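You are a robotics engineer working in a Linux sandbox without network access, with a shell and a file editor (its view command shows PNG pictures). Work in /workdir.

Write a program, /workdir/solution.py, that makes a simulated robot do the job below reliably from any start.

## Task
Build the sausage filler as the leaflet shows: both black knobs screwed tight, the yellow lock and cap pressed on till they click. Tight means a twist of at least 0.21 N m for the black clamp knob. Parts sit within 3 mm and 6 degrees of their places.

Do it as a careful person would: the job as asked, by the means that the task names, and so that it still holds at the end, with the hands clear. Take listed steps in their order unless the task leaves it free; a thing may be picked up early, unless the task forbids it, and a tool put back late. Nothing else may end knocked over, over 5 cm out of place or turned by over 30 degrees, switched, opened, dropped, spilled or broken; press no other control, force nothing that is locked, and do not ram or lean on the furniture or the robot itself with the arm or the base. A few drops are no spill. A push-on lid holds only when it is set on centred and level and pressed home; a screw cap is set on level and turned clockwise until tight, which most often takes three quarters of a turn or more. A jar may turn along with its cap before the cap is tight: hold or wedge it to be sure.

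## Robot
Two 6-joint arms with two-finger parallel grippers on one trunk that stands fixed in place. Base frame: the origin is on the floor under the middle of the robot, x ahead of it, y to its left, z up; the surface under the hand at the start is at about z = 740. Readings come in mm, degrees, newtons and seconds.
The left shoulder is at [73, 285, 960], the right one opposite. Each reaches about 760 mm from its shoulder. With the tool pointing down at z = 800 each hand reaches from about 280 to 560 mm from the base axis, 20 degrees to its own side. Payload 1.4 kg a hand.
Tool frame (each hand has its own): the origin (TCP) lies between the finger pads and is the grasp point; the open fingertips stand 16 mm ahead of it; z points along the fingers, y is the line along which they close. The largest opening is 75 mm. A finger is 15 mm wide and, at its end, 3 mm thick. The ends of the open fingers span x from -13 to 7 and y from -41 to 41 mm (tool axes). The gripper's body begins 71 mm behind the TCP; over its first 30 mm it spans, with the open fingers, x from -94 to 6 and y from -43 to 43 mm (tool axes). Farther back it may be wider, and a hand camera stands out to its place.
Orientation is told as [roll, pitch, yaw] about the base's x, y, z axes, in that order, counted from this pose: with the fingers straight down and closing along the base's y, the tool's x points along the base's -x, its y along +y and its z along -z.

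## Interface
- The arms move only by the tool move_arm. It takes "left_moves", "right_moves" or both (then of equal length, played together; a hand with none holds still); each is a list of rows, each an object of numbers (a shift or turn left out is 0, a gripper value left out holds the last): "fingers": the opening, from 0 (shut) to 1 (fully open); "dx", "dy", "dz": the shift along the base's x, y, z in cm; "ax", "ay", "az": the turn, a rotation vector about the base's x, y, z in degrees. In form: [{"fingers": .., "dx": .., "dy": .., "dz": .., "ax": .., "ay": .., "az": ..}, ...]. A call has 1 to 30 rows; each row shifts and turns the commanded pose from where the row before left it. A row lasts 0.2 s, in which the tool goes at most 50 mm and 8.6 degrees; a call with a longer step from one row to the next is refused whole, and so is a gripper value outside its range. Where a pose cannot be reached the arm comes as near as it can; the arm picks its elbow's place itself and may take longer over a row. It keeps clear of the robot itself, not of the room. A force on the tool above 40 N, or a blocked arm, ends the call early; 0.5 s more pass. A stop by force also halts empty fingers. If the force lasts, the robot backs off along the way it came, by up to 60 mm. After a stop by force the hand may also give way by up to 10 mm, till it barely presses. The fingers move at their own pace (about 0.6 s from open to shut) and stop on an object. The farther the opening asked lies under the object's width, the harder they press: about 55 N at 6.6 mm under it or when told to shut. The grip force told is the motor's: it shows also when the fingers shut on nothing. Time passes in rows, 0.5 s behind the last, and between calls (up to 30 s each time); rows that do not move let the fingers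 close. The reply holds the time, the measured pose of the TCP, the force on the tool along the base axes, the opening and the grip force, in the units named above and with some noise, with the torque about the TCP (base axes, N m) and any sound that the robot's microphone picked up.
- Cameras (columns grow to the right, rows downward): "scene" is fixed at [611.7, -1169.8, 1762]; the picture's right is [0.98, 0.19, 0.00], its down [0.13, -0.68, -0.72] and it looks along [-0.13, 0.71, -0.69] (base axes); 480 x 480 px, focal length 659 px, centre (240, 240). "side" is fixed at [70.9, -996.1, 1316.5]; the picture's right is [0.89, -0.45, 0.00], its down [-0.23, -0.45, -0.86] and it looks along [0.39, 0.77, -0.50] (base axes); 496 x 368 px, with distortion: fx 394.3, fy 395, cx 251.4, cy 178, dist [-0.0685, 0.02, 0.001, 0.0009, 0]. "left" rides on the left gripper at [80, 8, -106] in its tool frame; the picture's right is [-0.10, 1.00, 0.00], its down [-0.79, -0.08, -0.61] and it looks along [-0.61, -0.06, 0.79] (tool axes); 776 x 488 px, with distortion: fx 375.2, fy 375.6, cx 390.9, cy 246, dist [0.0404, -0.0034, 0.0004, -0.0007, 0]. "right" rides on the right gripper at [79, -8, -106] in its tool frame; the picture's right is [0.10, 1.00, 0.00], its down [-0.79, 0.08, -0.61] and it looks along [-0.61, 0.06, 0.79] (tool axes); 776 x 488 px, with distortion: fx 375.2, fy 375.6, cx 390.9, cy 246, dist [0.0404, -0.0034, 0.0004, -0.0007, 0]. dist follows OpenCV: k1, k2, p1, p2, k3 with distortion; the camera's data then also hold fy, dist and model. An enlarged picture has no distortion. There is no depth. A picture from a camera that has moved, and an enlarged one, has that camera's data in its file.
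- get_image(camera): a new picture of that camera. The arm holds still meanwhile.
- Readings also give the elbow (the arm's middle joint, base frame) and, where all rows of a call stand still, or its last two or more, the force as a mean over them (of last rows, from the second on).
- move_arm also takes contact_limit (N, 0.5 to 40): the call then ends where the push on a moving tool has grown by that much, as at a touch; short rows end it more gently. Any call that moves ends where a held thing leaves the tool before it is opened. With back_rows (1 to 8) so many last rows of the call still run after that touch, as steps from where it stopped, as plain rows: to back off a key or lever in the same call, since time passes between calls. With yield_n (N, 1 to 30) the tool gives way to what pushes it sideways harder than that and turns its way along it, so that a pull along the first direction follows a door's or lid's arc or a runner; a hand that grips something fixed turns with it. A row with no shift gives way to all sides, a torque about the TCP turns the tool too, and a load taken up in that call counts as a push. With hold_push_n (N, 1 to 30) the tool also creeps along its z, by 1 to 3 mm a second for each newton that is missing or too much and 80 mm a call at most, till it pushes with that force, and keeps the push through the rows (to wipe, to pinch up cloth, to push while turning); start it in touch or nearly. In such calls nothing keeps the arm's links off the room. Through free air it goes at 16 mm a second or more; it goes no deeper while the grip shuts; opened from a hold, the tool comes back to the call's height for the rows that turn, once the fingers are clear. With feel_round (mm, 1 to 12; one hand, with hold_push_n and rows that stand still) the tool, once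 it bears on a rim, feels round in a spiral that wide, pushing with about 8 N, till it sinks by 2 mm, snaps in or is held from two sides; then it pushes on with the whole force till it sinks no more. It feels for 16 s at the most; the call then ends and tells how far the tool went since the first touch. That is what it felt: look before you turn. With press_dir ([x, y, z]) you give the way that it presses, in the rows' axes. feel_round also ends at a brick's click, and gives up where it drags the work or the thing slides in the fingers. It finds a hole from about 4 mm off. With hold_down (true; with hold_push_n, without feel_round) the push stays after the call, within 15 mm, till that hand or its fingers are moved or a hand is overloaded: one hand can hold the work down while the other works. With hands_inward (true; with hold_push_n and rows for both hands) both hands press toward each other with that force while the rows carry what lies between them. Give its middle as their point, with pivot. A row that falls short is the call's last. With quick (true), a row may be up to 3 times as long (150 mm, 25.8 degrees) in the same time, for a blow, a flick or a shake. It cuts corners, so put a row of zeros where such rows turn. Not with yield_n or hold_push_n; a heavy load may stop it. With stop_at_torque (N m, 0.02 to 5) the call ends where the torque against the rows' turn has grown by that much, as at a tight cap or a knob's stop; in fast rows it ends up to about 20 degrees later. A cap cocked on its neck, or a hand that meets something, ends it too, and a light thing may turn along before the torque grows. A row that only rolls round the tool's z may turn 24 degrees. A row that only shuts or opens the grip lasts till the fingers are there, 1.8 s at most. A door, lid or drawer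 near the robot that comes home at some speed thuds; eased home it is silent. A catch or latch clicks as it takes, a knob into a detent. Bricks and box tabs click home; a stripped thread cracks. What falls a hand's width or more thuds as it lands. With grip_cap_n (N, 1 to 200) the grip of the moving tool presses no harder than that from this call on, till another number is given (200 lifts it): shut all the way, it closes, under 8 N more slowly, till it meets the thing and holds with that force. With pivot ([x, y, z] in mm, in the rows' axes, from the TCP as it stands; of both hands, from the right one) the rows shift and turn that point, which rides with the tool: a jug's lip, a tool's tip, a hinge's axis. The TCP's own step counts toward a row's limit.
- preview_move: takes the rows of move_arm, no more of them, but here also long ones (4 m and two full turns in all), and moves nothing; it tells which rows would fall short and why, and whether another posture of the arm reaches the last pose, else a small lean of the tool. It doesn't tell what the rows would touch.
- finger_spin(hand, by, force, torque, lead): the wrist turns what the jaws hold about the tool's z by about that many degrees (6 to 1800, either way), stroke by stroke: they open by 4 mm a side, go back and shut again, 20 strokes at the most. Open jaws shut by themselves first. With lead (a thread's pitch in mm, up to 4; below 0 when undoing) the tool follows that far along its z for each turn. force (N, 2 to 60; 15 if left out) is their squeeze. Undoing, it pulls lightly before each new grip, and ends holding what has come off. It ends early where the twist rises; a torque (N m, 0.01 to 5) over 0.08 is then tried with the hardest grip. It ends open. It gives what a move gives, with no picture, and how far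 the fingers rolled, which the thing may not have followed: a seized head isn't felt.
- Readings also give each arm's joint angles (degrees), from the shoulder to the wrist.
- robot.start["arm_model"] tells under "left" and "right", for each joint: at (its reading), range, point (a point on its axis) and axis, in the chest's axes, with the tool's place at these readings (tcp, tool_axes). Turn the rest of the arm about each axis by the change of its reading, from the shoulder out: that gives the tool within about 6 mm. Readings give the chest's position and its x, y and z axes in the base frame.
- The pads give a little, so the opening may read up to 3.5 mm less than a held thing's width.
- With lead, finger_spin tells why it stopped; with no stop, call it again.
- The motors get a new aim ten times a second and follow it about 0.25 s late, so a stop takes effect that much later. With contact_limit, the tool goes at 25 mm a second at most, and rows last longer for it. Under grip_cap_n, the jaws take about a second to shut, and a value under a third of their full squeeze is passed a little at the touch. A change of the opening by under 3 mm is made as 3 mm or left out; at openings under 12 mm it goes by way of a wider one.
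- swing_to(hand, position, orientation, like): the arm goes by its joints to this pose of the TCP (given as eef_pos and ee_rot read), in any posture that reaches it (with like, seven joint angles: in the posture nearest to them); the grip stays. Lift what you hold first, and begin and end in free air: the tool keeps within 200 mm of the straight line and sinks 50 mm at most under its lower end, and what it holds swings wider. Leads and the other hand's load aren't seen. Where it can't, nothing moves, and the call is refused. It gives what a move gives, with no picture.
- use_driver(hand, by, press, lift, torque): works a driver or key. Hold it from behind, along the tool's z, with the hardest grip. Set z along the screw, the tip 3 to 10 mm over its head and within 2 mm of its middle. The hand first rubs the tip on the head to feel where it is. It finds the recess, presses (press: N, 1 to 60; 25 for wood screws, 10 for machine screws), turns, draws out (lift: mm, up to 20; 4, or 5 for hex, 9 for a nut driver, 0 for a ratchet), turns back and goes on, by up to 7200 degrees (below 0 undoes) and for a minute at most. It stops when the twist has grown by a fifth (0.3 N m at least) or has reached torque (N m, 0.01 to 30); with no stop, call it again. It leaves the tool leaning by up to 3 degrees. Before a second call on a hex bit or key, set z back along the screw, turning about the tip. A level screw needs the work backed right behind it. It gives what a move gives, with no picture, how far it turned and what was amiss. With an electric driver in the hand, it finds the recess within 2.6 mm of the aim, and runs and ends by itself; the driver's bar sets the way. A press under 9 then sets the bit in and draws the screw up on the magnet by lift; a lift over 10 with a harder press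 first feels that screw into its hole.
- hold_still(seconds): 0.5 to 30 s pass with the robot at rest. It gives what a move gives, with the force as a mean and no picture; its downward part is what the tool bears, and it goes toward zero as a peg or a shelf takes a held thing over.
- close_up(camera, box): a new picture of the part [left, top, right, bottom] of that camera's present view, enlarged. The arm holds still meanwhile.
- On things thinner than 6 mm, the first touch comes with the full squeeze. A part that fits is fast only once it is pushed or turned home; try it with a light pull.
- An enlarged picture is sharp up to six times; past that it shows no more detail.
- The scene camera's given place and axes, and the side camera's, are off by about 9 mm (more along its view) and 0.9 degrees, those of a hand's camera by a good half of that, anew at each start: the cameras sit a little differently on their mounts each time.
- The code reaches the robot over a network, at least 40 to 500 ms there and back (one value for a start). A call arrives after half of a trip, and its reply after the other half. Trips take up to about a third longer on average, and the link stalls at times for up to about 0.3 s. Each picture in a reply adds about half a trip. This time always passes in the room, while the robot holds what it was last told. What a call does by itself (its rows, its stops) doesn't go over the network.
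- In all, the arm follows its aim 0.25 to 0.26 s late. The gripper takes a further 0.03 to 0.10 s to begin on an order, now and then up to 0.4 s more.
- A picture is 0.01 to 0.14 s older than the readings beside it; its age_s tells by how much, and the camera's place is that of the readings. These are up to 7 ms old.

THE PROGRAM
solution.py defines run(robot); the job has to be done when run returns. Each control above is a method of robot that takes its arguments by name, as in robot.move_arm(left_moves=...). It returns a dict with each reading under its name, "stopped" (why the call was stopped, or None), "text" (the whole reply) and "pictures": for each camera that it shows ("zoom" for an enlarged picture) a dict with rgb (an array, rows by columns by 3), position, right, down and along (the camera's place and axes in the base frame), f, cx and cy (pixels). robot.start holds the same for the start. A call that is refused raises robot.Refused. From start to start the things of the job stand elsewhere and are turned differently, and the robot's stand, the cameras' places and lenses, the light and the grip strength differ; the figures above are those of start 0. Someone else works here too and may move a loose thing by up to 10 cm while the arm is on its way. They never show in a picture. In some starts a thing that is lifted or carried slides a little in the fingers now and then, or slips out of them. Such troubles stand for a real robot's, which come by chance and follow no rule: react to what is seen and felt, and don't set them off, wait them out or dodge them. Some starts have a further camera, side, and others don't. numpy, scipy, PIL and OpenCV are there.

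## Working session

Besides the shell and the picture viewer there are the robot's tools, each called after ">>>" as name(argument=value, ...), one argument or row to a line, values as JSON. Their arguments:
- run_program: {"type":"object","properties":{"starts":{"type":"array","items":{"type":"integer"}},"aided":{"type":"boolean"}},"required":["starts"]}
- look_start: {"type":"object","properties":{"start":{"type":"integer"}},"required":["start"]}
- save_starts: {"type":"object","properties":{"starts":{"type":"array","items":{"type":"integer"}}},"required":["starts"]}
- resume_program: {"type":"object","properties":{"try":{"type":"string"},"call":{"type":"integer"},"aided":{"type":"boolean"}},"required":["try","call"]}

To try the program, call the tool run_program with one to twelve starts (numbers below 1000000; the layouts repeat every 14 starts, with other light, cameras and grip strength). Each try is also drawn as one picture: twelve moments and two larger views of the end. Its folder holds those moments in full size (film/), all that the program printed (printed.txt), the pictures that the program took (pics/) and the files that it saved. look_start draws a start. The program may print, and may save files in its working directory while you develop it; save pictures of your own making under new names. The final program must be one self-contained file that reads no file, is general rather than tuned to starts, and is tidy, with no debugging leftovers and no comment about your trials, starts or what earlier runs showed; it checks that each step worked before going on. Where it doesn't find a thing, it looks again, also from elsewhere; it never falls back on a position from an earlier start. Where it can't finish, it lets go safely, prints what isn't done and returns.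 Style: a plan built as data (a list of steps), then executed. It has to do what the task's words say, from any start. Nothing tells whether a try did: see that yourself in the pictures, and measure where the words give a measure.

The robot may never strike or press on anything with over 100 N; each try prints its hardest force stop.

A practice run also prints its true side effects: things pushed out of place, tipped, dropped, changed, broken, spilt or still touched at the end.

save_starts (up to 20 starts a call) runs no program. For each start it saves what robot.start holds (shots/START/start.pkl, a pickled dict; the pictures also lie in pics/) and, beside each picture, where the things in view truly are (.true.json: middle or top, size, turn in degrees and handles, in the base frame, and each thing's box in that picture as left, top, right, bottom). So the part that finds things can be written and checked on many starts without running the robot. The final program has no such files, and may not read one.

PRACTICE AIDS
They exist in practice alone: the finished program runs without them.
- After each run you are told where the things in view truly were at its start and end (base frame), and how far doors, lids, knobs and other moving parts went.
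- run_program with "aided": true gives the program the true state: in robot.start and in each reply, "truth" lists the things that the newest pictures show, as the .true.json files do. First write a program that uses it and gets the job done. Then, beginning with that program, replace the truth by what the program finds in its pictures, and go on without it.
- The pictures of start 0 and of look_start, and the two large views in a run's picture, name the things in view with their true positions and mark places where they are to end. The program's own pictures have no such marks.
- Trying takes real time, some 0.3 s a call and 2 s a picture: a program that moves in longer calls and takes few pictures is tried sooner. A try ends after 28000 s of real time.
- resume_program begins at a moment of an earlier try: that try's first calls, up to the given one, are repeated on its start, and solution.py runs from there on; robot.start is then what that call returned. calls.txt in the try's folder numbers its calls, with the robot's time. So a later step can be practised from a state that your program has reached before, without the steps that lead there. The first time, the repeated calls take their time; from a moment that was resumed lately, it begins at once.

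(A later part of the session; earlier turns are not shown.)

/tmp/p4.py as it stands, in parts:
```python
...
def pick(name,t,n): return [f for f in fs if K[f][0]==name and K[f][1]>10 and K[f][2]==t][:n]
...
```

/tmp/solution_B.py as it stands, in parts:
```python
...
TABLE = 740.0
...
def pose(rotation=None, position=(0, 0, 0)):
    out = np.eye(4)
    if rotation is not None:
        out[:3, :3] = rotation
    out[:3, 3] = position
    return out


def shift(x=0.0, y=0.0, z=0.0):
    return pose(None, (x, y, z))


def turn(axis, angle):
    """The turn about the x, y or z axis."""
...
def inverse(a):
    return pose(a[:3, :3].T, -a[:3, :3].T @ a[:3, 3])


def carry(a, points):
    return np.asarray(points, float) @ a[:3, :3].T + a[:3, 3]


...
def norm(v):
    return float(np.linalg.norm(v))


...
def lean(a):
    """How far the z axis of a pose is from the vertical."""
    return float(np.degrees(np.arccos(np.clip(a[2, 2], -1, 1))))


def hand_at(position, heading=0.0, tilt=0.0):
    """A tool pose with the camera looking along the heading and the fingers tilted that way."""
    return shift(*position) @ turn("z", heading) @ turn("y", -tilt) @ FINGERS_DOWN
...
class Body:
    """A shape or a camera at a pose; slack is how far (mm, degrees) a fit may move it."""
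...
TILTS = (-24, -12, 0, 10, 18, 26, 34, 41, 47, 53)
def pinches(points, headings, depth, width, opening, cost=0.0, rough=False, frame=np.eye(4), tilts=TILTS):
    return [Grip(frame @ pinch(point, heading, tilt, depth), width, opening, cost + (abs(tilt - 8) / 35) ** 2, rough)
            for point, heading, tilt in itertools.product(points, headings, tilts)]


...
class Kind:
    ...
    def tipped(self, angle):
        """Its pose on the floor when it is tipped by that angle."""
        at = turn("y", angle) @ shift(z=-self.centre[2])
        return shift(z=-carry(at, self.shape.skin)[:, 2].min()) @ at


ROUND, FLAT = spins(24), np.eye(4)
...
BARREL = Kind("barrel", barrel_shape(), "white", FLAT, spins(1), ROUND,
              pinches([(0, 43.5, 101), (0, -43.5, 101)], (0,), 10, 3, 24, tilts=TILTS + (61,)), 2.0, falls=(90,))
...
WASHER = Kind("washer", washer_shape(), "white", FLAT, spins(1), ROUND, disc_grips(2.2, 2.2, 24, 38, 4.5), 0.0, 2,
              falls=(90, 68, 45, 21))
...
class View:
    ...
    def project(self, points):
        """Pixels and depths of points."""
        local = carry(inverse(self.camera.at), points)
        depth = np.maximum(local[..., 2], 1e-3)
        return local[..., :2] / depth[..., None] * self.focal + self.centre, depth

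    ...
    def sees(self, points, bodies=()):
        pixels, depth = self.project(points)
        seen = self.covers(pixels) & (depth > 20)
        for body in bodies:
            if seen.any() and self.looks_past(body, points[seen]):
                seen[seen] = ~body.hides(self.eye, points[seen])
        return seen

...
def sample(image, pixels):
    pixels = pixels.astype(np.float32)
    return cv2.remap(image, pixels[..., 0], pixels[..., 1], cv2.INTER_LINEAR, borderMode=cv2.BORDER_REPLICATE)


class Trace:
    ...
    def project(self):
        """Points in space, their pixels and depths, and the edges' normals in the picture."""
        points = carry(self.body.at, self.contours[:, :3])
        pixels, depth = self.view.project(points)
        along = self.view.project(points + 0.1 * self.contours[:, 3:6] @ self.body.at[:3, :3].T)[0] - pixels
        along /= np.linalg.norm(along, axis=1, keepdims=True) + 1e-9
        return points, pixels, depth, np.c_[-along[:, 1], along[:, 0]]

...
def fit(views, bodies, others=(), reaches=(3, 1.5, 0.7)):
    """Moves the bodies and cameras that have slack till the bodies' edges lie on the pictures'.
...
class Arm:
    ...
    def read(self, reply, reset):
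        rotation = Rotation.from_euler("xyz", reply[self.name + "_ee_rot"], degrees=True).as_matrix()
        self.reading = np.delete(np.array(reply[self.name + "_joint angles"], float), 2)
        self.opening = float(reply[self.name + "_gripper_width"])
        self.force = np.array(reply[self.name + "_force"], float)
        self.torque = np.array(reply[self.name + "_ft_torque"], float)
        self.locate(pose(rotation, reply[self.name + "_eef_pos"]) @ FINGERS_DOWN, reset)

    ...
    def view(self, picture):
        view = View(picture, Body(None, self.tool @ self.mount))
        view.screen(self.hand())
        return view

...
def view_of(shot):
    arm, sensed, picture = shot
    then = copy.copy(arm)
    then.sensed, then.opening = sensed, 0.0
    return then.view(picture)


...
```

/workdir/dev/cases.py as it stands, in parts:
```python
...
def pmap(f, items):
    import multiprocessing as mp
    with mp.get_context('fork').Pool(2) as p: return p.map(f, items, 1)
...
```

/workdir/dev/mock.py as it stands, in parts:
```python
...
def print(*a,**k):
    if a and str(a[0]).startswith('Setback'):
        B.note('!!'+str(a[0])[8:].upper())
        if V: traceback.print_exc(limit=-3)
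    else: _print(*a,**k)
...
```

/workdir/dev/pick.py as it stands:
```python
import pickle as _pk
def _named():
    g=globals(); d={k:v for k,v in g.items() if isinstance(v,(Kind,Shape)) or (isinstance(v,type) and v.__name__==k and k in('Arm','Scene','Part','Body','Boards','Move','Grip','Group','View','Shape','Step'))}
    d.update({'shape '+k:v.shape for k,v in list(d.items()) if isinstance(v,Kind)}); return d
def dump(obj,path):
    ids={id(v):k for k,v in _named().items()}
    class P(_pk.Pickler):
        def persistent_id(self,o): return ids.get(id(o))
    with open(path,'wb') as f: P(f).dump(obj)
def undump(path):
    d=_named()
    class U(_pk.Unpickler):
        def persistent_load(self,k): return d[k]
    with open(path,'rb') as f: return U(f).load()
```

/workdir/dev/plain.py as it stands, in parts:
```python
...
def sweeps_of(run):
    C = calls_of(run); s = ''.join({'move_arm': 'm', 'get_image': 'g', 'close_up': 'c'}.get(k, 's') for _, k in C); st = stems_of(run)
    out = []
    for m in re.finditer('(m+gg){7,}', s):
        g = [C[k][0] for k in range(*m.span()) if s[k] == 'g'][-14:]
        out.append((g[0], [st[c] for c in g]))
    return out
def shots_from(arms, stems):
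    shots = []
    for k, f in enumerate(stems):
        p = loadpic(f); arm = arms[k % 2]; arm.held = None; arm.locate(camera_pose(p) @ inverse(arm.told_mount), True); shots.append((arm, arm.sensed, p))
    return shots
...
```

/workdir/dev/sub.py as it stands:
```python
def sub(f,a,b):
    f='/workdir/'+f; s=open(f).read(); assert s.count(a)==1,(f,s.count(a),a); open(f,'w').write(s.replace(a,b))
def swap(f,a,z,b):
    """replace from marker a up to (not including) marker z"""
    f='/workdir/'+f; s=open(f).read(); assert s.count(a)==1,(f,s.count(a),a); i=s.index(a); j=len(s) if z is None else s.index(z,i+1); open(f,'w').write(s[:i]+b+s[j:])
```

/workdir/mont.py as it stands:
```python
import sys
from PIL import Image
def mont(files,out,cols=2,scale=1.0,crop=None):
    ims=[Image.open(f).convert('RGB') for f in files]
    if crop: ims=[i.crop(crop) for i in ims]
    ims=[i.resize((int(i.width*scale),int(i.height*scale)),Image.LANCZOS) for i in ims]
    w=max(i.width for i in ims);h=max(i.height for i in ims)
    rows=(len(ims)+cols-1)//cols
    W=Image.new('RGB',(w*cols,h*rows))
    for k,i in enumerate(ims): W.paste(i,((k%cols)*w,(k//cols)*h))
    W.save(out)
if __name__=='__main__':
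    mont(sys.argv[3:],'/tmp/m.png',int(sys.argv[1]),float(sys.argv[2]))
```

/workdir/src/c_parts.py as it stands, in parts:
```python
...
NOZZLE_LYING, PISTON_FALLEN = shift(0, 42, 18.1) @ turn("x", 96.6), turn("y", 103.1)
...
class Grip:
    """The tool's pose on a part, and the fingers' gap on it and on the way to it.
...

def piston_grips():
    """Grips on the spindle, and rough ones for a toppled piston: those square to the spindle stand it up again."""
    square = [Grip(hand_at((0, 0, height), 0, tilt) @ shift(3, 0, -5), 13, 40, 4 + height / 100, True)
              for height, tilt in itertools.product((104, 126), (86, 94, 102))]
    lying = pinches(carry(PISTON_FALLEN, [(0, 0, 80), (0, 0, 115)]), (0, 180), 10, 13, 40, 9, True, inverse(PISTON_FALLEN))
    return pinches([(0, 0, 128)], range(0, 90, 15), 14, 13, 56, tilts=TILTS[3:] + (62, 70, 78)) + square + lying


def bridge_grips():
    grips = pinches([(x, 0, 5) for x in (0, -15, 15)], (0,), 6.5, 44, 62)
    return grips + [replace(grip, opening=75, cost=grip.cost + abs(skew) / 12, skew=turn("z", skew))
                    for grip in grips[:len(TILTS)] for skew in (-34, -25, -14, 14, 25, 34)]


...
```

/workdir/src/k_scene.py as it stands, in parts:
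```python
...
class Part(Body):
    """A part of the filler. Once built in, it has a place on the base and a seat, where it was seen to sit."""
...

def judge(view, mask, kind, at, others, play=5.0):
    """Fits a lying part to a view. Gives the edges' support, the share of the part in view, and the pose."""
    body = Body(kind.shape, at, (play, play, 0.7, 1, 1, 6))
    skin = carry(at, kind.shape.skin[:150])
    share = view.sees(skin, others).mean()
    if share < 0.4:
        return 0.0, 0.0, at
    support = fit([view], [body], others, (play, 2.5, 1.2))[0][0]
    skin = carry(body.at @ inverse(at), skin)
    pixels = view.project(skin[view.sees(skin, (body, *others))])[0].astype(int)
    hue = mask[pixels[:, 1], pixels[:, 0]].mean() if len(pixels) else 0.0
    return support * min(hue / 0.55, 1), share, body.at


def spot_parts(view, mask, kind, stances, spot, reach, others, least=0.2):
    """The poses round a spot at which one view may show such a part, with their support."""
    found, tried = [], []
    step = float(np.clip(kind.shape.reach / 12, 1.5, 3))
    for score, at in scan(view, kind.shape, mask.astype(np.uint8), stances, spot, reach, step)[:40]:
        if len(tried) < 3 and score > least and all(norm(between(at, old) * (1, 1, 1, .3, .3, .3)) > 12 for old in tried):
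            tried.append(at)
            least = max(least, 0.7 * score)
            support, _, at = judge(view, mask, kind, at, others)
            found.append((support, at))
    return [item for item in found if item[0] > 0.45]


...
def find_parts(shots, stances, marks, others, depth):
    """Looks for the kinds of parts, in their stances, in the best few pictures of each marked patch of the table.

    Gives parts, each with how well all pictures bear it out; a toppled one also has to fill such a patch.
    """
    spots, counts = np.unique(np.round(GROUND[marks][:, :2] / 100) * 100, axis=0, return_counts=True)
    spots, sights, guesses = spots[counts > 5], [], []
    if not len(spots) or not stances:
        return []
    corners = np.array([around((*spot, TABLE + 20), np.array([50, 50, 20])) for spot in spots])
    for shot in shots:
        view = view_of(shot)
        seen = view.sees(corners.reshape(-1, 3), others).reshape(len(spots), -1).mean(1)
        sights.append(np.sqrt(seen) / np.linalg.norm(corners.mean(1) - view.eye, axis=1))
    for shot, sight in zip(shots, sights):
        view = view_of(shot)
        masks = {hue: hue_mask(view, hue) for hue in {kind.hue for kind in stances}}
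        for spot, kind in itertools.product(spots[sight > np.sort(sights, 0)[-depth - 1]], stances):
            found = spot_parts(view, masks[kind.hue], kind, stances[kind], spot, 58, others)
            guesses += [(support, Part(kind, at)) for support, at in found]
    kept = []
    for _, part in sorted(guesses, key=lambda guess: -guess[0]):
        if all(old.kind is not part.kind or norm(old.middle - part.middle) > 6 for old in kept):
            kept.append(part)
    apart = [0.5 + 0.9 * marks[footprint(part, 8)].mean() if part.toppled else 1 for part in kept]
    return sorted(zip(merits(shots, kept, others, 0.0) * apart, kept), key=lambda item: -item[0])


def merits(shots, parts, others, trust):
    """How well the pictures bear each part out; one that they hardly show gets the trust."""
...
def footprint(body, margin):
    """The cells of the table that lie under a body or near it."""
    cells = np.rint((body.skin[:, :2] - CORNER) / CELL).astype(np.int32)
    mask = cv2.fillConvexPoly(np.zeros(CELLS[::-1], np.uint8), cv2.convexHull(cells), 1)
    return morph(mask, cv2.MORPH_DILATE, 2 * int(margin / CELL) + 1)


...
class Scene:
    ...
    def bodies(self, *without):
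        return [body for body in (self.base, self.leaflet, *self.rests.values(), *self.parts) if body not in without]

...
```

```bash
cd /workdir; cat dev/sub.py; python3 - <<'E'
exec(open('/workdir/dev/sub.py').read())
sub('c_parts','''    """Grips on the spindle, and rough ones for a toppled piston: those square to the spindle stand it up again."""
''','''    """Grips on the spindle, and rough ones for a toppled piston, also on its disc: the square ones stand it up again."""
''')
sub('c_parts','''    return pinches([(0, 0, 128)], range(0, 90, 15), 14, 13, 56, tilts=TILTS[3:] + (62, 70, 78)) + square + lying
''','''    lying += pinches([(7.5, 0, 32)], (90, -90), 9, 15, 42, 9, True, turn("y", -90), TILTS + (62,))
    return pinches([(0, 0, 128)], range(0, 90, 15), 14, 13, 56, tilts=TILTS[3:] + (62, 70, 78)) + square + lying
''')
E
export OMP_NUM_THREADS=1 OPENBLAS_NUM_THREADS=1; time python3 dev/fall.py piston 1:2 2:2 3:0 3:1 3:2 7:1 7:2 10:1 12:0 12:1 13:2 2>&1 | cut -c1-170
```

```text
def sub(f,a,b):
    f='/workdir/'+f; s=open(f).read(); assert s.count(a)==1,(f,s.count(a),a); open(f,'w').write(s.replace(a,b))
def swap(f,a,z,b):
    """replace from marker a up to (not including) marker z"""
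    f='/workdir/'+f; s=open(f).read(); assert s.count(a)==1,(f,s.count(a),a); i=s.index(a); j=len(s) if z is None else s.index(z,i+1); open(f,'w').write(s[:i]+b+s[j:])
1:2 FAIL r646 rel93 cpu2 !! THE  CANNOT BE MOVED.
2:2 FAIL r580 rel-36 cpu2 !! THE  CANNOT BE MOVED.
3:0 FAIL r542 rel-86 cpu2 !! THE  CANNOT BE MOVED.
3:1 FAIL r554 rel63 cpu2 !! THE  CANNOT BE MOVED.
3:2 FAIL r622 rel-121 cpu2 !! THE  CANNOT BE MOVED.
7:1 FAIL r736 rel59 cpu2 !! THE  CANNOT BE MOVED.
7:2 FAIL r625 rel-33 cpu2 !! THE  CANNOT BE MOVED.
10:1 FAIL r657 rel42 cpu2 !! THE  CANNOT BE MOVED.
12:0 FAIL r589 rel-155 cpu2 !! THE  CANNOT BE MOVED.
12:1 FAIL r571 rel-21 cpu2 !! THE  CANNOT BE MOVED.
13:2 FAIL r555 rel84 cpu2 !! THE  CANNOT BE MOVED.Traceback (most recent call last):
  File "<stdin>", line 2, in <module>
  File "<string>", line 2, in sub
FileNotFoundError: [Errno 2] No such file or directory: '/workdir/c_parts'

real	0m13.250s
user	0m20.590s
sys	0m2.632s
```

```bash
cd /workdir; python3 - <<'E'
exec(open('/workdir/dev/sub.py').read())
sub('src/c_parts.py','''    """Grips on the spindle, and rough ones for a toppled piston: those square to the spindle stand it up again."""
''','''    """Grips on the spindle, and rough ones for a toppled piston, also on its disc: the square ones stand it up again."""
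''')
sub('src/c_parts.py','''    return pinches([(0, 0, 128)], range(0, 90, 15), 14, 13, 56, tilts=TILTS[3:] + (62, 70, 78)) + square + lying
''','''    lying += pinches([(7.5, 0, 32)], (90, -90), 9, 15, 42, 9, True, turn("y", -90), TILTS + (62,))
    return pinches([(0, 0, 128)], range(0, 90, 15), 14, 13, 56, tilts=TILTS[3:] + (62, 70, 78)) + square + lying
''')
E
export OMP_NUM_THREADS=1 OPENBLAS_NUM_THREADS=1; time python3 dev/fall.py piston 1:2 2:2 3:0 3:1 3:2 7:1 7:2 10:1 12:0 12:1 13:2 2>&1 | cut -c1-170; python3 mont.py 2 1 $(ls -t /tmp/fell_piston_*.png | head -11 | sort)
```

```text
1:2 OK r646 rel93 cpu4 park (l 16.4), park (l 12.3),  l53>53 c5.6
2:2 OK r580 rel-36 cpu5 park (l 16.3), park (l 8.5),  l53>53 c7.1
3:0 FAIL r542 rel-86 cpu2 !! THE  CANNOT BE MOVED.
3:1 FAIL r554 rel63 cpu2 !! THE  CANNOT BE MOVED.
3:2 OK r622 rel-121 cpu5 park (r 17.3), park (r 15.1),  r26>26 c2.0
7:1 FAIL r736 rel59 cpu1 !! THE  CANNOT BE MOVED.
7:2 OK r625 rel-33 cpu6 park (r 20.1), park (l 18.4), park (l 15.4),  l53>53 c5.7
10:1 FAIL r657 rel42 cpu1 !! THE  CANNOT BE MOVED.
12:0 OK r589 rel-155 cpu6 park (l 16.7), park (l 13.9),  l53>53 c5.9
12:1 FAIL r571 rel-21 cpu2 !! THE  CANNOT BE MOVED.
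13:2 OK r555 rel84 cpu4 park (l 14.1), park (l 15.1),  l41>41 c3.2
real	0m21.917s
user	0m39.061s
sys	0m0.522s
```

View /tmp/m.png

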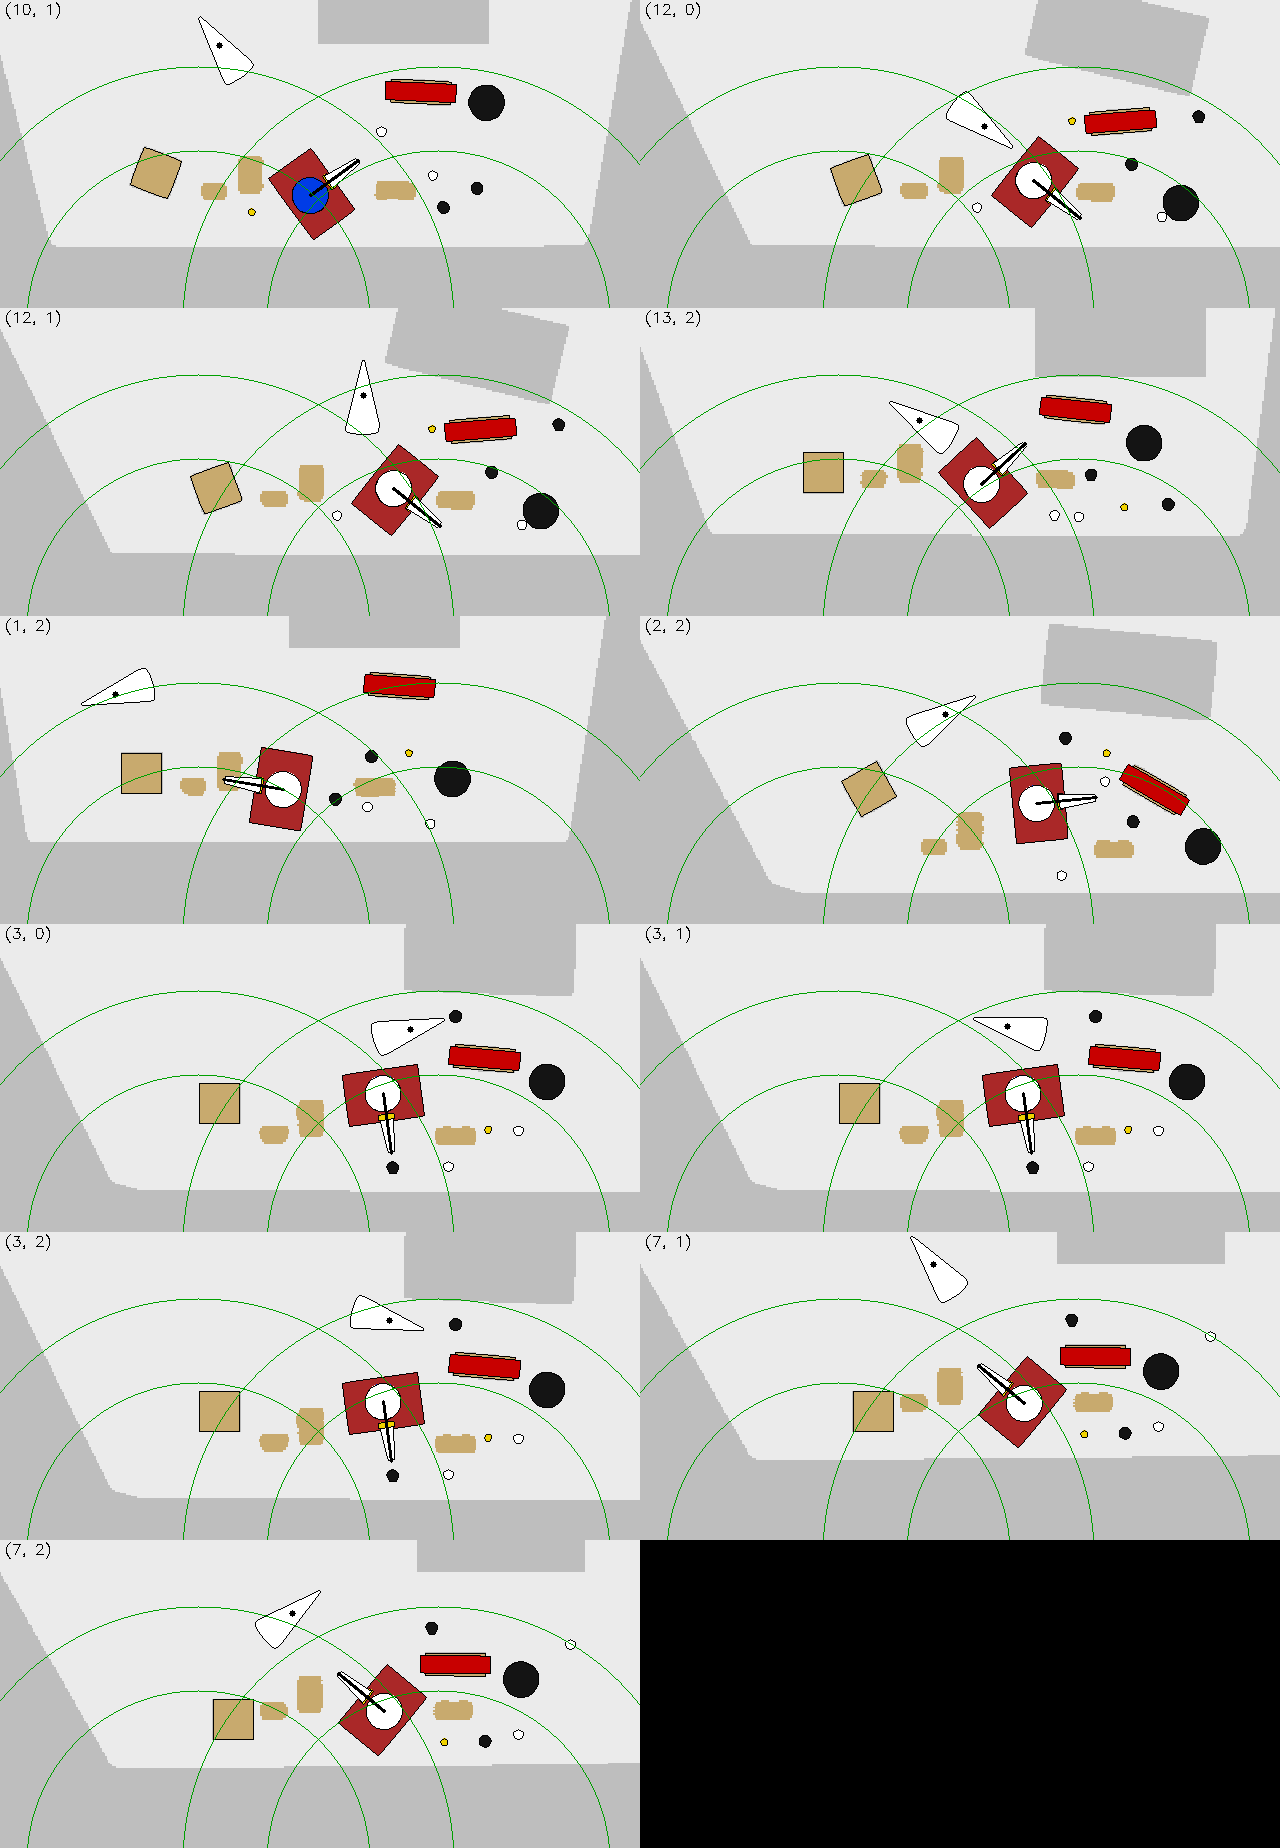

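```bash
cd /workdir; python3 - <<'E'
exec(open('/workdir/dev/sub.py').read())
swap('src/c_parts.py','def piston_grips','def bridge_grips','''def piston_grips():
    """Grips on the spindle, and rough ones for a toppled piston, also on its disc: the square ones stand it up again."""
    floor, middle = inverse(PISTON_FALLEN), shift(z=7.5)
    square = [Grip(hand_at((0, 0, height), 0, tilt) @ shift(3, 0, -5), 13, 40, 4 + height / 100, True)
              for height, tilt in itertools.product((104, 126), (86, 94, 102))]
    lying = pinches(carry(PISTON_FALLEN, [(0, 0, 80), (0, 0, 115)]), (0, 180), 10, 13, 40, 9, True, floor)
    disc = pinches([(0, 0, 32)], (90, -90), 9, 15, 50, 9, True, middle @ turn("y", -90), TILTS + (62,))
    disc += [replace(grip, cost=grip.cost + abs(skew) / 8, skew=middle @ floor @ turn("z", skew) @ inverse(middle @ floor))
             for grip in disc for skew in (-30, -15, 15, 30)]
    return pinches([(0, 0, 128)], range(0, 90, 15), 14, 13, 56, tilts=TILTS[3:] + (62, 70, 78)) + square + lying + disc


''')
E
export OMP_NUM_THREADS=1 OPENBLAS_NUM_THREADS=1; time python3 dev/fall.py piston 1:2 2:2 3:0 3:1 3:2 7:1 7:2 10:1 12:0 12:1 13:2 2>&1 | cut -c1-170; time N=3 timeout 500 python3 dev/fall.py barrel 0 1 2 3 4 5 6 7 8 9 10 11 12 13 2>&1 | cut -c1-170
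```

```text
1:2 OK r646 rel93 cpu4 park (l 16.4), park (l 12.3),  l53>53 c5.6
2:2 OK r580 rel-36 cpu7 park (l 16.3), park (l 8.5),  l53>53 c7.1
3:0 FAIL r542 rel-86 cpu3 !! THE  CANNOT BE MOVED.
3:1 OK r554 rel63 cpu7 park (r 24.0), park (l 15.1),  l53>53 c6.4
3:2 OK r622 rel-121 cpu6 park (r 17.3), park (r 15.1),  r26>26 c2.0
7:1 OK r736 rel59 cpu5 park (l 21.0), park (l 14.6),  l53>53 c5.9
7:2 OK r625 rel-33 cpu5 park (l 18.1), park (l 9.0),  l53>53 c6.7
10:1 OK r657 rel42 cpu5 park (l 18.3), park (l 15.8),  l26>26 c2.2
12:0 OK r589 rel-155 cpu7 park (l 16.3), park (l 14.0),  l53>53 c6.0
12:1 OK r571 rel-21 cpu7 park (l 19.9), park (l 14.9),  l53>53 c6.2
13:2 OK r555 rel84 cpu6 park (l 14.1), park (l 15.1),  l41>41 c3.2
0:0 OK r680 rel-109 cpu1  l26>26 c3.3
0:1 OK r567 rel9 cpu1  l26>26 c3.3
0:2 OK r553 rel60 cpu2  l26>26 c3.3
1:0 OK r576 rel-129 cpu3  l53>53 c5.5
1:1 OK r475 rel141 cpu3  l53>53 c5.8
1:2 OK r646 rel93 cpu2  l53>53 c5.5
2:0 OK r505 rel59 cpu3  r47>47 c4.8
2:1 OK r542 rel119 cpu2  r47>47 c4.8
2:2 OK r491 rel-145 cpu2  r47>47 c4.8
3:0 OK r506 rel-45 cpu2  r26>26 c2.7
3:1 OK r522 rel105 cpu2  r26>26 c2.7
3:2 OK r563 rel-83 cpu1  r26>26 c2.7
4:0 OK r516 rel115 cpu2  l26>26 c2.7
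4:1 OK r683 rel161 cpu2  l26>26 c2.7
4:2 OK r623 rel-80 cpu2  l26>26 c2.7
5:0 OK r240 rel153 cpu1  l18>18 c1.7
5:1 OK r271 rel-60 cpu1  l18>18 c1.7
5:2 OK r284 rel-39 cpu1  l18>18 c1.7
6:0 OK r534 rel-19 cpu4  l26>26 c2.3
6:1 OK r453 rel-170 cpu6  l26>26 c2.3
6:2 OK r539 rel-136 cpu4  l26>26 c2.3
7:0 OK r650 rel-172 cpu3  r53>53 c5.7
7:1 OK r736 rel59 cpu4  r53>53 c5.7
7:2 OK r625 rel-33 cpu1  r53>53 c5.7
8:0 OK r434 rel40 cpu2  l53>53 c7.4
8:1 OK r438 rel142 cpu2  l53>53 c7.4
8:2 OK r440 rel-147 cpu2  l53>53 c7.4
9:0 OK r461 rel109 cpu1  l34>34 c3.8
9:1 OK r461 rel-4 cpu1  l34>34 c3.8
9:2 OK r473 rel-6 cpu2  l34>34 c3.8
10:0 FAIL r492 rel104 cpu2 !! THE  CANNOT BE MOVED.
10:1 FAIL r506 rel3 cpu1 !! THE  CANNOT BE MOVED.
10:2 FAIL r499 rel52 cpu1 !! THE  CANNOT BE MOVED.
11:0 OK r462 rel-144 cpu2  r47>47 c4.4
11:1 OK r468 rel83 cpu2  r47>47 c4.4
11:2 OK r494 rel-84 cpu2  r47>47 c4.4
12:0 OK r589 rel-155 cpu2  r18>18 c1.8
12:1 OK r571 rel-21 cpu3  r18>18 c1.8
12:2 OK r532 rel103 cpu4  r18>18 c1.8
13:0 OK r536 rel-178 cpu2  l34>34 c3.5
13:1 OK r553 rel10 cpu3  l34>34 c3.5
13:2 OK r523 rel65 cpu3  l34>34 c3.5
real	0m33.940s
user	1m3.744s
sys	0m0.791s

real	0m46.366s
user	1m28.466s
sys	0m1.294s
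```

```bash
cd /workdir; md5sum solution.py /tmp/solution_B.py; diff -r src /tmp/src_bak13; grep -n "^BARREL" -A1 src/c_parts.py; ls /tmp/pre_0_*; export OMP_NUM_THREADS=1 OPENBLAS_NUM_THREADS=1; python3 dev/fall.py barrel 0:0 0:1 10:0 2>&1 | cut -c1-200
```

```text
b21c01867dadc8cafc0c67a76bb043da  solution.py
b21c01867dadc8cafc0c67a76bb043da  /tmp/solution_B.py
diff -r src/c_parts.py /tmp/src_bak13/c_parts.py
222,223c222
<     """Grips on the spindle, and rough ones for a toppled piston, also on its disc: the square ones stand it up again."""
<     floor, middle = inverse(PISTON_FALLEN), shift(z=7.5)
---
>     """Grips on the spindle, and rough ones for a toppled piston: those square to the spindle stand it up again."""
226,230c225,226
<     lying = pinches(carry(PISTON_FALLEN, [(0, 0, 80), (0, 0, 115)]), (0, 180), 10, 13, 40, 9, True, floor)
<     disc = pinches([(0, 0, 32)], (90, -90), 9, 15, 50, 9, True, middle @ turn("y", -90), TILTS + (62,))
<     disc += [replace(grip, cost=grip.cost + abs(skew) / 8, skew=middle @ floor @ turn("z", skew) @ inverse(middle @ floor))
<              for grip in disc for skew in (-30, -15, 15, 30)]
<     return pinches([(0, 0, 128)], range(0, 90, 15), 14, 13, 56, tilts=TILTS[3:] + (62, 70, 78)) + square + lying + disc
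---
>     lying = pinches(carry(PISTON_FALLEN, [(0, 0, 80), (0, 0, 115)]), (0, 180), 10, 13, 40, 9, True, inverse(PISTON_FALLEN))
>     return pinches([(0, 0, 128)], range(0, 90, 15), 14, 13, 56, tilts=TILTS[3:] + (62, 70, 78)) + square + lying
282:BARREL = Kind("barrel", barrel_shape(), "white", FLAT, spins(1), ROUND,
283-              pinches([(0, 43.5, 101), (0, -43.5, 101)], (0,), 10, 3, 24, tilts=TILTS + (61,)), 2.0, falls=(90,))
/tmp/pre_0_barrel.pkl
/tmp/pre_0_piston.pkl
0:0 OK r680 rel-109 cpu1  l26>26 c3.3
0:1 OK r567 rel9 cpu1  l26>26 c3.3
10:0 FAIL r492 rel104 cpu3 !! THE  CANNOT BE MOVED.
```

```bash
cd /workdir; cat > /tmp/q6.py <<'E'
exec(open('/workdir/dev/off.py').read()); exec(open('/workdir/dev/pick.py').read())
for st in (0,10):
    arms,S=undump('/tmp/pre_%d_barrel.pkl'%st); print([(p.kind.name,p.seat is not None) for p in S.parts])
    p=S.lying(BARREL)[0]; print(p.at, p.toppled); p.at=shift(500,200,TABLE)@BARREL.tipped(90); print(p.at,p.toppled,lean(p.at),BARREL.falls)
E
export OMP_NUM_THREADS=1 OPENBLAS_NUM_THREADS=1; python3 /tmp/q6.py; sed -n 18,32p dev/fall.py
```

```text
    return undump(f)
def one(job):
    global B,CHANCE,NOISE
    st,seed=job; costs=[(g,g.cost) for k in KINDS for g in k.grips]; arms,S=ready(st); CHANCE=np.random.default_rng(seed); NOISE=rng=np.random.default_rng(100*st+seed); p=S.lying(KIND)[0]; a,b=p.middle[:2],S.base.middle[:2]
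    for k in range(999):
        spot=a+rng.uniform(0,1)*(b-a)+rng.normal(0,50+k/5,2); yaw=rng.uniform(0,360); p.stance=p.at=shift(*spot,TABLE)@turn('z',yaw)@KIND.tipped(KIND.falls[0])
        if on_map(S.room,p.skin).min()>3 and all(not (footprint(p,4)&footprint(o,0)).any() for o in S.bodies(p)): break
    B=Mock(arms,S); t0=time.process_time(); at=p.at; im=topview(S,scale=.4,title=str(job)); ok=B.do(last_fitting(KIND))
    if not ok: p0=p.at; dump((arms,S,at),'/tmp/fell_%s_%d_%d.pkl'%(KIND.name,st,seed)); sheet([im],1,'/tmp/fell_%s_%d_%d.png'%(KIND.name,st,seed))
    for g,c in costs: g.cost=c
    out=[t for i,t in enumerate(B.out) if i==0 or t!=B.out[i-1]]; r=[norm(spot-a.shoulder[:2]) for a in arms]; sh=arms[int(np.argmin(r))].shoulder
    return '%d:%d %s r%.0f rel%.0f cpu%.0f %s'%(st,seed,'OK' if ok else 'FAIL',min(r),wrap(yaw-bearing(np.r_[spot,0]-sh)),time.process_time()-t0,', '.join(out).replace(KIND.name.upper(),'').replace(KIND.name,''))
jobs=[tuple(map(int,a.split(':'))) for a in sys.argv[2:] if ':' in a]+[(int(a),s) for a in sys.argv[2:] if a.isdigit() for s in range(N)]
def prep(st): ready(st)
with mp.get_context('fork').Pool(2) as P: P.map(prep,sorted({j[0] for j in jobs}),1)Traceback (most recent call last):
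  File "/tmp/q6.py", line 3, in <module>
    arms,S=undump('/tmp/pre_%d_barrel.pkl'%st); print([(p.kind.name,p.seat is not None) for p in S.parts])
           ~~~~~~^^^^^^^^^^^^^^^^^^^^^^^^^^^^^
  File "<string>", line 14, in undump
  File "<string>", line 13, in persistent_load
KeyError: 'shape KIND'
```

```bash
cd /workdir; sed -i 's/^KIND={\(.*\)}\[sys.argv\[1\]\]; N=/KIND=PISTON; WHAT=[{\1}[sys.argv[1]]]; N=/; s/KIND\.name/WHAT[0].name/g; s/lying(KIND)/lying(WHAT[0])/; s/KIND\.tipped(KIND\.falls/WHAT[0].tipped(WHAT[0].falls/; s/last_fitting(KIND)/last_fitting(WHAT[0])/' dev/fall.py; export OMP_NUM_THREADS=1 OPENBLAS_NUM_THREADS=1; time N=2 timeout 570 python3 dev/fall.py barrel 0 1 2 3 4 5 6 7 8 9 10 11 12 13 2>&1 | cut -c1-170
```

```text
0:0 FAIL r680 rel-109 cpu3 !! THE  CANNOT BE MOVED.
0:1 FAIL r567 rel9 cpu1 !! THE  CANNOT BE MOVED.
1:0 FAIL r518 rel107 cpu3 !! THE  CANNOT BE MOVED.
1:1 FAIL r590 rel130 cpu2 !! THE  CANNOT BE MOVED.
2:0 FAIL r641 rel115 cpu2 !! THE  CANNOT BE MOVED.
2:1 FAIL r604 rel72 cpu2 !! THE  CANNOT BE MOVED.
3:0 FAIL r506 rel-45 cpu3 !! THE  CANNOT BE MOVED.
3:1 FAIL r522 rel105 cpu3 !! THE  CANNOT BE MOVED.
4:0 FAIL r547 rel113 cpu3 !! THE  CANNOT BE MOVED.
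4:1 FAIL r550 rel-74 cpu1 !! THE  CANNOT BE MOVED.
5:0 FAIL r528 rel146 cpu2 !! THE  CANNOT BE MOVED.
5:1 FAIL r520 rel-90 cpu2 !! THE  CANNOT BE MOVED.
6:0 FAIL r534 rel-19 cpu1 !! THE  CANNOT BE MOVED.
6:1 FAIL r453 rel-170 cpu3 !! THE  CANNOT BE MOVED.
7:0 FAIL r626 rel144 cpu5 !! THE  CANNOT BE MOVED.
7:1 FAIL r711 rel20 cpu1 !! THE  CANNOT BE MOVED.
8:0 FAIL r604 rel49 cpu1 !! THE  CANNOT BE MOVED.
8:1 FAIL r624 rel163 cpu2 !! THE  CANNOT BE MOVED.
9:0 FAIL r461 rel109 cpu3 !! THE  CANNOT BE MOVED.
9:1 FAIL r461 rel-4 cpu1 !! THE  CANNOT BE MOVED.
10:0 FAIL r492 rel104 cpu2 !! THE  CANNOT BE MOVED.
10:1 FAIL r506 rel3 cpu1 !! THE  CANNOT BE MOVED.
11:0 FAIL r626 rel29 cpu1 !! THE  CANNOT BE MOVED.
11:1 FAIL r593 rel-83 cpu1 !! THE  CANNOT BE MOVED.
12:0 FAIL r516 rel77 cpu1 !! THE  CANNOT BE MOVED.
12:1 FAIL r509 rel134 cpu3 !! THE  CANNOT BE MOVED.
13:0 FAIL r627 rel151 cpu4 !! THE  CANNOT BE MOVED.
13:1 FAIL r593 rel112 cpu3 !! THE  CANNOT BE MOVED.
real	0m32.821s
user	1m1.601s
sys	0m0.174s
```

```bash
cd /workdir; cat dev/x7.py dev/x6.py build.sh; cat dev/traces.py | head -60; grep -n "has_room\|hold_costs\|HOVER" src/*.py | wc -l; grep -n "def barrel_shape" -A4 src/c_parts.py; grep -n "def hand_at" -A5 src/*.py; grep -n "LIMITS\|def headroom" -A1 src/e_arm.py | head
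```

```text
ATTEMPTS = 3
def topple(b, part, angle):
    S = b.scene
    for _ in range(5):
        obst = S.obstacles()
        places = parking_places(S, part, S.bench(), part.kind.tipped(angle))
        move = next(filter(None, (plan_move(b.arms, part, laid.at, HOVER, obst, S.obstacles(part), True) for laid in easiest_places(b.arms, part, obst, places))), None)
        if move and b.take(part, move):
            b.lay_down(move, move.grip.tool); return
        if not move:
            if part.toppled: raise Setback('no toppling')
            b.park(part)
def tilts(): return [(t['name'][-6:], t.get('tilt'), t['centre']) for t in SPY[0].truth or [] if t['name'] in ('nylon washer', 'black clamp knob', 'yellow spindle cap')]
def guarded(b, f, *a):
    try: f(*a); return True
    except b.troubles as e:
        print('Setback: %s' % e); b.back_out(); b.look_round()
def experiment(b, first):
    if first == 0: steps(b, 0, 1)
    S = b.scene
    if first <= 1:
        near = lambda kind: min((p for p in S.lying(kind) if not p.toppled), key=lambda p: min(norm(p.middle - a.shoulder) for a in b.arms))
        k = near(KNOB)
        if guarded(b, topple, b, k, 84): guarded(b, topple, b, k, 158)
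        guarded(b, topple, b, near(CAP), 84)
        guarded(b, topple, b, near(WASHER), 90)
        guarded(b, topple, b, near(KNOB), 84)
        b.rest(); checkpoint(b, 2)
    S.parts = [p for p in S.parts if p.kind not in (KNOB, CAP, WASHER)]
    b.look_round()
    _print('found', [(p.kind.name[-4:], round(lean(p.at))) for p in S.parts if p.kind in (KNOB, CAP, WASHER)]); log('#### truth', tilts())
    for kind in (KNOB, CAP, WASHER):
        for i in range(kind.count):
            n = 0
            for _ in range(8):
                L = sorted((p for p in S.lying(kind) if not getattr(p, 'done', False)), key=lambda p: not p.toppled)
                if not L: break
                p = L[0]; n += 1
                if guarded(b, b.park, p) and not p.toppled: p.done = True; break
            t = true_of(NAMES[kind.name], p.middle)
            _print(kind.name, 'parks', n, 'lean %.0f true %s' % (lean(p.at), t and t.get('tilt')))
    b.rest()
ATTEMPTS = 3
def experiment(b, first):
    steps(b, first)
#!/bin/bash
# build.sh            -> final program;  build.sh dev/xN.py [try call] -> harness with that experiment
cd /workdir
if [ -z "$1" ]; then cat src/*.py > solution.py; else
  cat src/*.py dev/harness.py $1 > solution.py
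  if [ -n "$2" ]; then echo "RESUME = ('$2', $3)" >> solution.py; else echo "RESUME = None" >> solution.py; fi
fi
python3 -m py_compile solution.py && wc -l solution.py
for n in ('do','survey','fetch','park','lay_down','insert','fit_part','press','tighten','place_base','back_out'): trace(n)
trace('drive', lambda s, arm, *a: state(arm), True)
trace('glide', moved, True)
trace('settle', moved, True)
trace('take', lambda s, part, move: 'opening %.1f' % move.arm.opening)
trace('sight', lambda s, arm, part, *a: shown('sight') + ' ' + tell(s, part), True)
trace('sight_held', lambda s, arm, *a: shown('held') + ' open %.1f ' % arm.opening + tell(s, arm.held).split(' on base')[0] + ' tilt %.1f' % lean(arm.held.at), True)
def shown4(tag):
    views, bodies, others, r = LAST['fit']
    ims = [cv2.resize(drawn_on(v, bodies, others), (776, 488)) for v in views]; ims += [ims[0] * 0] * (4 - len(ims))
    cv2.imwrite('ov/%04d_%s.jpg' % (SPY[0].n, tag), np.vstack([np.hstack(ims[:2]), np.hstack(ims[2:])]))
    return 'sup ' + ' '.join('%.2f/%d' % x for x in r)
trace('compare', lambda s, arm, part, *a: shown4('cmp') + ' ' + rel(s, part), True)
trace('let_go', None, True)
trace('engage', lambda s, arm, seat, *a: 'offset %s' % s.offset(arm.held, seat))
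trace('lower', lambda s, arm, seat, *a: 'offset %s' % s.offset(arm.held, seat))
trace('sight_work', lambda s, arm, *a: shown('work') + ' ' + base_err(s), True)
trace('wring', lambda s, arm, *a: 'Tz %.2f' % arm.torque[2], True)
trace('pull', lambda s, *a: base_err(s))
trace('overlook', lambda s, *a: base_err(s), True)
def scene_report(s, *a):
    S = s.scene
    return base_err(s) + ' at %s yaw %.0f lacks %s' % (S.base.at[:2, 3], bearing(S.base.at[:, 0]), [k.name for k in KINDS if S.lacks(k)])
trace('look_round', scene_report)
trace('watch', lambda s, *a: brief(s.watcher), True)
_follow = Rig.follow
def follow(self, paths, pace=35.0, *a, **k):
    r = _follow(self, paths, pace, *a, **k)
    for arm, p in paths.items():
        if pace == 2 and len(p) == 2: log('dip', 'miss', between(arm.tool, arm.tools(p[-1])), 'dq', (arm.joints - p[0]).round(2).tolist(), 'F', arm.force.round())
    return r
Rig.follow = follow
trace('sidle', lambda s, arm, seat, *a: 'offset %s' % s.offset(arm.held, seat))
trace('stir', lambda s, arm, seat: 'offset %s F %s' % (s.offset(arm.held, seat), arm.force.round()), True)
trace('nudge'); trace('square_up')
trace('sight_square', lambda s, arm, part, *a: shown('square') + ' yaw %.1f true %s' % (bearing(part.at[:, 0]) % 90, true_of('piston')['yaw'] % 90), True)
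def hue_report(s, arm, part, *a):
    out = []
    for v in LAST['fit'][0]:
        mask = hue_mask(v, part.kind.hue); skin = part.skin[:300]; others = [*arm.hand(), *s.scene.bodies()]
        px = v.project(skin[v.sees(skin, others)])[0].astype(int)
        out.append('%.2f/%d' % (mask[px[:, 1], px[:, 0]].mean() if len(px) else 0, len(px)))
    return 'hue ' + ' '.join(out)
trace('inspect', hue_report, True)
for n in ('clear_bench', 'left_at_work', 'bring', 'uncover', 'grasp'): trace(n)

# ---- cases for offline work
OLDLOG = globals().get('OLDLOG')
def nums(s): return np.array(re.findall(r'-?\d+\.?\d*', s), float)
def truth_of(self, name, part):
    if OLDLOG is None:
        b = true_base(); t = part is not None and true_of(NAMES[part.kind.name], part.middle)
        return dict(base=b if b is not None and len(b) else None, abs=np.array(t['centre']) if t else None, tilt=t.get('tilt') if t else None, yaw=t['yaw'] if t else None)
    l = [l for l in OLDLOG.get(SPY[0].n, []) if re.match(r'\s*\d+\s+[\d.]+\s+=?%s ' % name, l) and ('->' in l or 'base err' in l)]
    out = dict(base=None, abs=None, tilt=None, yaw=None)
    if not l: return out
    l = l[-1]; m = re.search(r'base (?:err )?\[([^\]]*)\]', l)
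    if m and name != 'sight':
        e = nums(m[1]); e = e[[0, 1, 2, 5]] if len(e) == 6 else e; at = self.scene.base.at
        out['base'] = shift(*(at[:3, 3] - e[:3])) @ turn('z', bearing(at[:, 0]) - e[3])
23
86:def barrel_shape():
87-    edges = [circle(45.05, 108.9, count=30), circle(41.95, 110.1), circle(45.05, 1)]
88-    return Shape([Tube(44.9, 0, 109, 42.05), Tube(44.2, 109, 110, 42.05)], edges, [(0, 0, 3, 107, 45.05, 45.05)])
89-
90-
src/a_geometry.py:100:def hand_at(position, heading=0.0, tilt=0.0):
src/a_geometry.py-101-    """A tool pose with the camera looking along the heading and the fingers tilted that way."""
src/a_geometry.py-102-    return shift(*position) @ turn("z", heading) @ turn("y", -tilt) @ FINGERS_DOWN
65:def headroom(joints):
66-    """How many degrees the joints keep from their limits and from a stretched elbow."""
```

```bash
cd /workdir; python3 - <<'E'
exec(open('/workdir/dev/sub.py').read())
swap('src/k_scene.py','def judge(','def spot_parts','''def coloured(view, mask, kind, at, others):
    """The share of a part, as far as a view shows it, that has its colour; a washer is also lighter than its ground."""
    body, light = Body(kind.shape, at), view.tone[..., 1]
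    skin = carry(at, kind.shape.skin[:150])
    columns, rows = view.project(skin[view.sees(skin, (body, *others))])[0].astype(int).T
    matches = mask[rows, columns]
    if kind is WASHER:
        ground = view.project(body.middle + 1.25 * kind.shape.reach * ROUND[:, :2, 0] @ view.camera.at[:3, :2].T)[0]
        matches &= light[rows, columns] > np.median(sample(light, ground[None])) + 0.05
    return matches.sum() / max(len(matches), 1)


def judge(view, mask, kind, at, others, play=5.0):
    """Fits a lying part to a view. Gives the edges' support, the share of the part in view, and the pose."""
    body = Body(kind.shape, at, (play, play, 0.7, 1, 1, 6))
    share = view.sees(carry(at, kind.shape.skin[:150]), others).mean()
    if share < 0.4:
        return 0.0, 0.0, at
    support = fit([view], [body], others, (play, 2.5, 1.2))[0][0]
    return support * min(coloured(view, mask, kind, body.at, others) / 0.55, 1), share, body.at


''')
sub('src/k_scene.py','''    apart = [0.5 + 0.9 * marks[footprint(part, 8)].mean() if part.toppled else 1 for part in kept]
''','''    kept = [part for part in kept if footprint(part, 0).any()]
    apart = [0.5 + 0.9 * marks[footprint(part, 8)].mean() if part.toppled else 1 for part in kept]
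''')
E
cat > /tmp/q7.py <<'E'
exec(open('/workdir/dev/plain.py').read())
def one(f):
    s,c=map(int,f[:-4].split('_')[1:]); arms,S,C=undump(f); sw=dict(sweeps_of('/workdir/runs/051_start%d'%s)); shots=shots_from(arms,sw[c]); views=[view_of(x) for x in shots]
    T=[t['centre'][:2] for t in LAYOUTS[s%14] if 'nylon' in t['name']]; out=[]; seen=[]
    others=[b for b in S.bodies() if getattr(b,'kind',0) is not WASHER]; _c=coloured
    for m,at in C:
        if any(norm(at-o)<1 for o in seen): continue
        seen.append(at); p=Part(WASHER,at); true=min(norm(p.middle[:2]-t) for t in T)<9; H=[]
        globals()['coloured']=lambda *a:(H.append(_c(*a)),H[-1])[1]
        new=merits(shots,[p],others,0.)[0]; globals()['coloured']=_c
        out.append('%s%.2f>%.2f'%('*'*int(true),m,new)+(str(np.round(H,1)).replace('0.','.') if true else ''))
    return '%d/%d '%(s,c)+'  '.join(out)
for r in pmap(one,sorted(glob.glob('/tmp/sw_*.pkl'))): print(r)
E
export OMP_NUM_THREADS=1 OPENBLAS_NUM_THREADS=1; time python3 /tmp/q7.py
```

```text
82/13 *0.72>0.64[.8 .7 .5 .5 .4 .7 .6]  *0.65>0.64[.8 .5 .7]
83/13 *0.70>0.69[.7 .6 .7 .4]  *0.53>0.49[.2 .5 .6 .5 .5 .6 .8 .5]  0.35>0.00
84/13 *0.70>0.69[.7 .4 .6]  *0.69>0.69[.6 .7 .6]
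85/13 *0.76>0.75[.6 1.  .9 .9 .5]  *0.68>0.65[.7 .5 .5 .7 .5 .8 .5]  0.43>0.00  0.40>0.00  0.31>0.00
86/13 *0.79>0.79[.6 .8 .6]  *0.69>0.69[.7 .7 .9]  0.40>0.00
87/13 *0.74>0.73[.5 .6 .7 .6]  *0.70>0.70[.7 .5 .6]  0.34>0.34
88/13 *0.73>0.69[.7 .7 .5 .5 .6 .6 .5 .5 .7 .8]  *0.69>0.68[.8 .6 .6 .6 .7 .6 .5 .7 .7 .6]  *0.61>0.57[.6 .7 .6 .5 .7 .6 .5 .4 .7 .5]  0.43>0.00
89/13 *0.63>0.58[.4 .5 .6 .6 .7 .5 .4 .4 .5]  0.39>0.00  0.37>0.00  0.32>0.00  *0.68>0.63[.4 .6 .6 .6 .6 .7 .5 .4 .7 .5]  0.40>0.33  0.35>0.26  0.32>0.04
89/157 *0.68>0.65[.5 .6 .6 .6 .7 .7 .4 .5 .7 .5]  0.33>0.05  *0.45>0.37[.3 .6 .5 .5 .4 .7 .3 .4 .5 .7]  0.31>0.00  0.61>0.00  0.34>0.00  0.32>0.24  0.32>0.00  0.30>0.15
89/193 0.33>0.00  0.37>0.00  0.33>0.01  0.31>0.28  0.31>0.22
89/58 *0.62>0.58[.4 .7 .7 .5 .5 .5]  *0.49>0.43[.6 .6 .6 .5 .7 .5]  0.35>0.28  0.32>0.22
90/13 *0.53>0.50[.5 .6 .6 .5 .5 .5 .4 .6 .8]  *0.51>0.48[.1 .8 .5 .5 .5 .6 .5 .5 .4 .6]  0.42>0.00  0.38>0.33  0.37>0.00  0.36>0.02
90/59 
91/13 *0.77>0.74[.7 .8 .7 .5 .6 .7]  *0.60>0.59[.7 .8 .8 .8 .5]
92/13 *0.64>0.62[.5 .6 .5 .5 .6 .5 .5 .5 .7 .7]  *0.60>0.55[.6 .7 .5 .5 .4 .7 .7]  0.39>0.00
93/13 *0.68>0.65[.2 .6 .6 .4 .6 .5 .6 .7 .7 .6]  *0.67>0.65[.1 .7 .6 1.  .8]  0.36>0.00  0.34>0.11
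real	0m25.541s
user	0m45.943s
sys	0m0.861s
```

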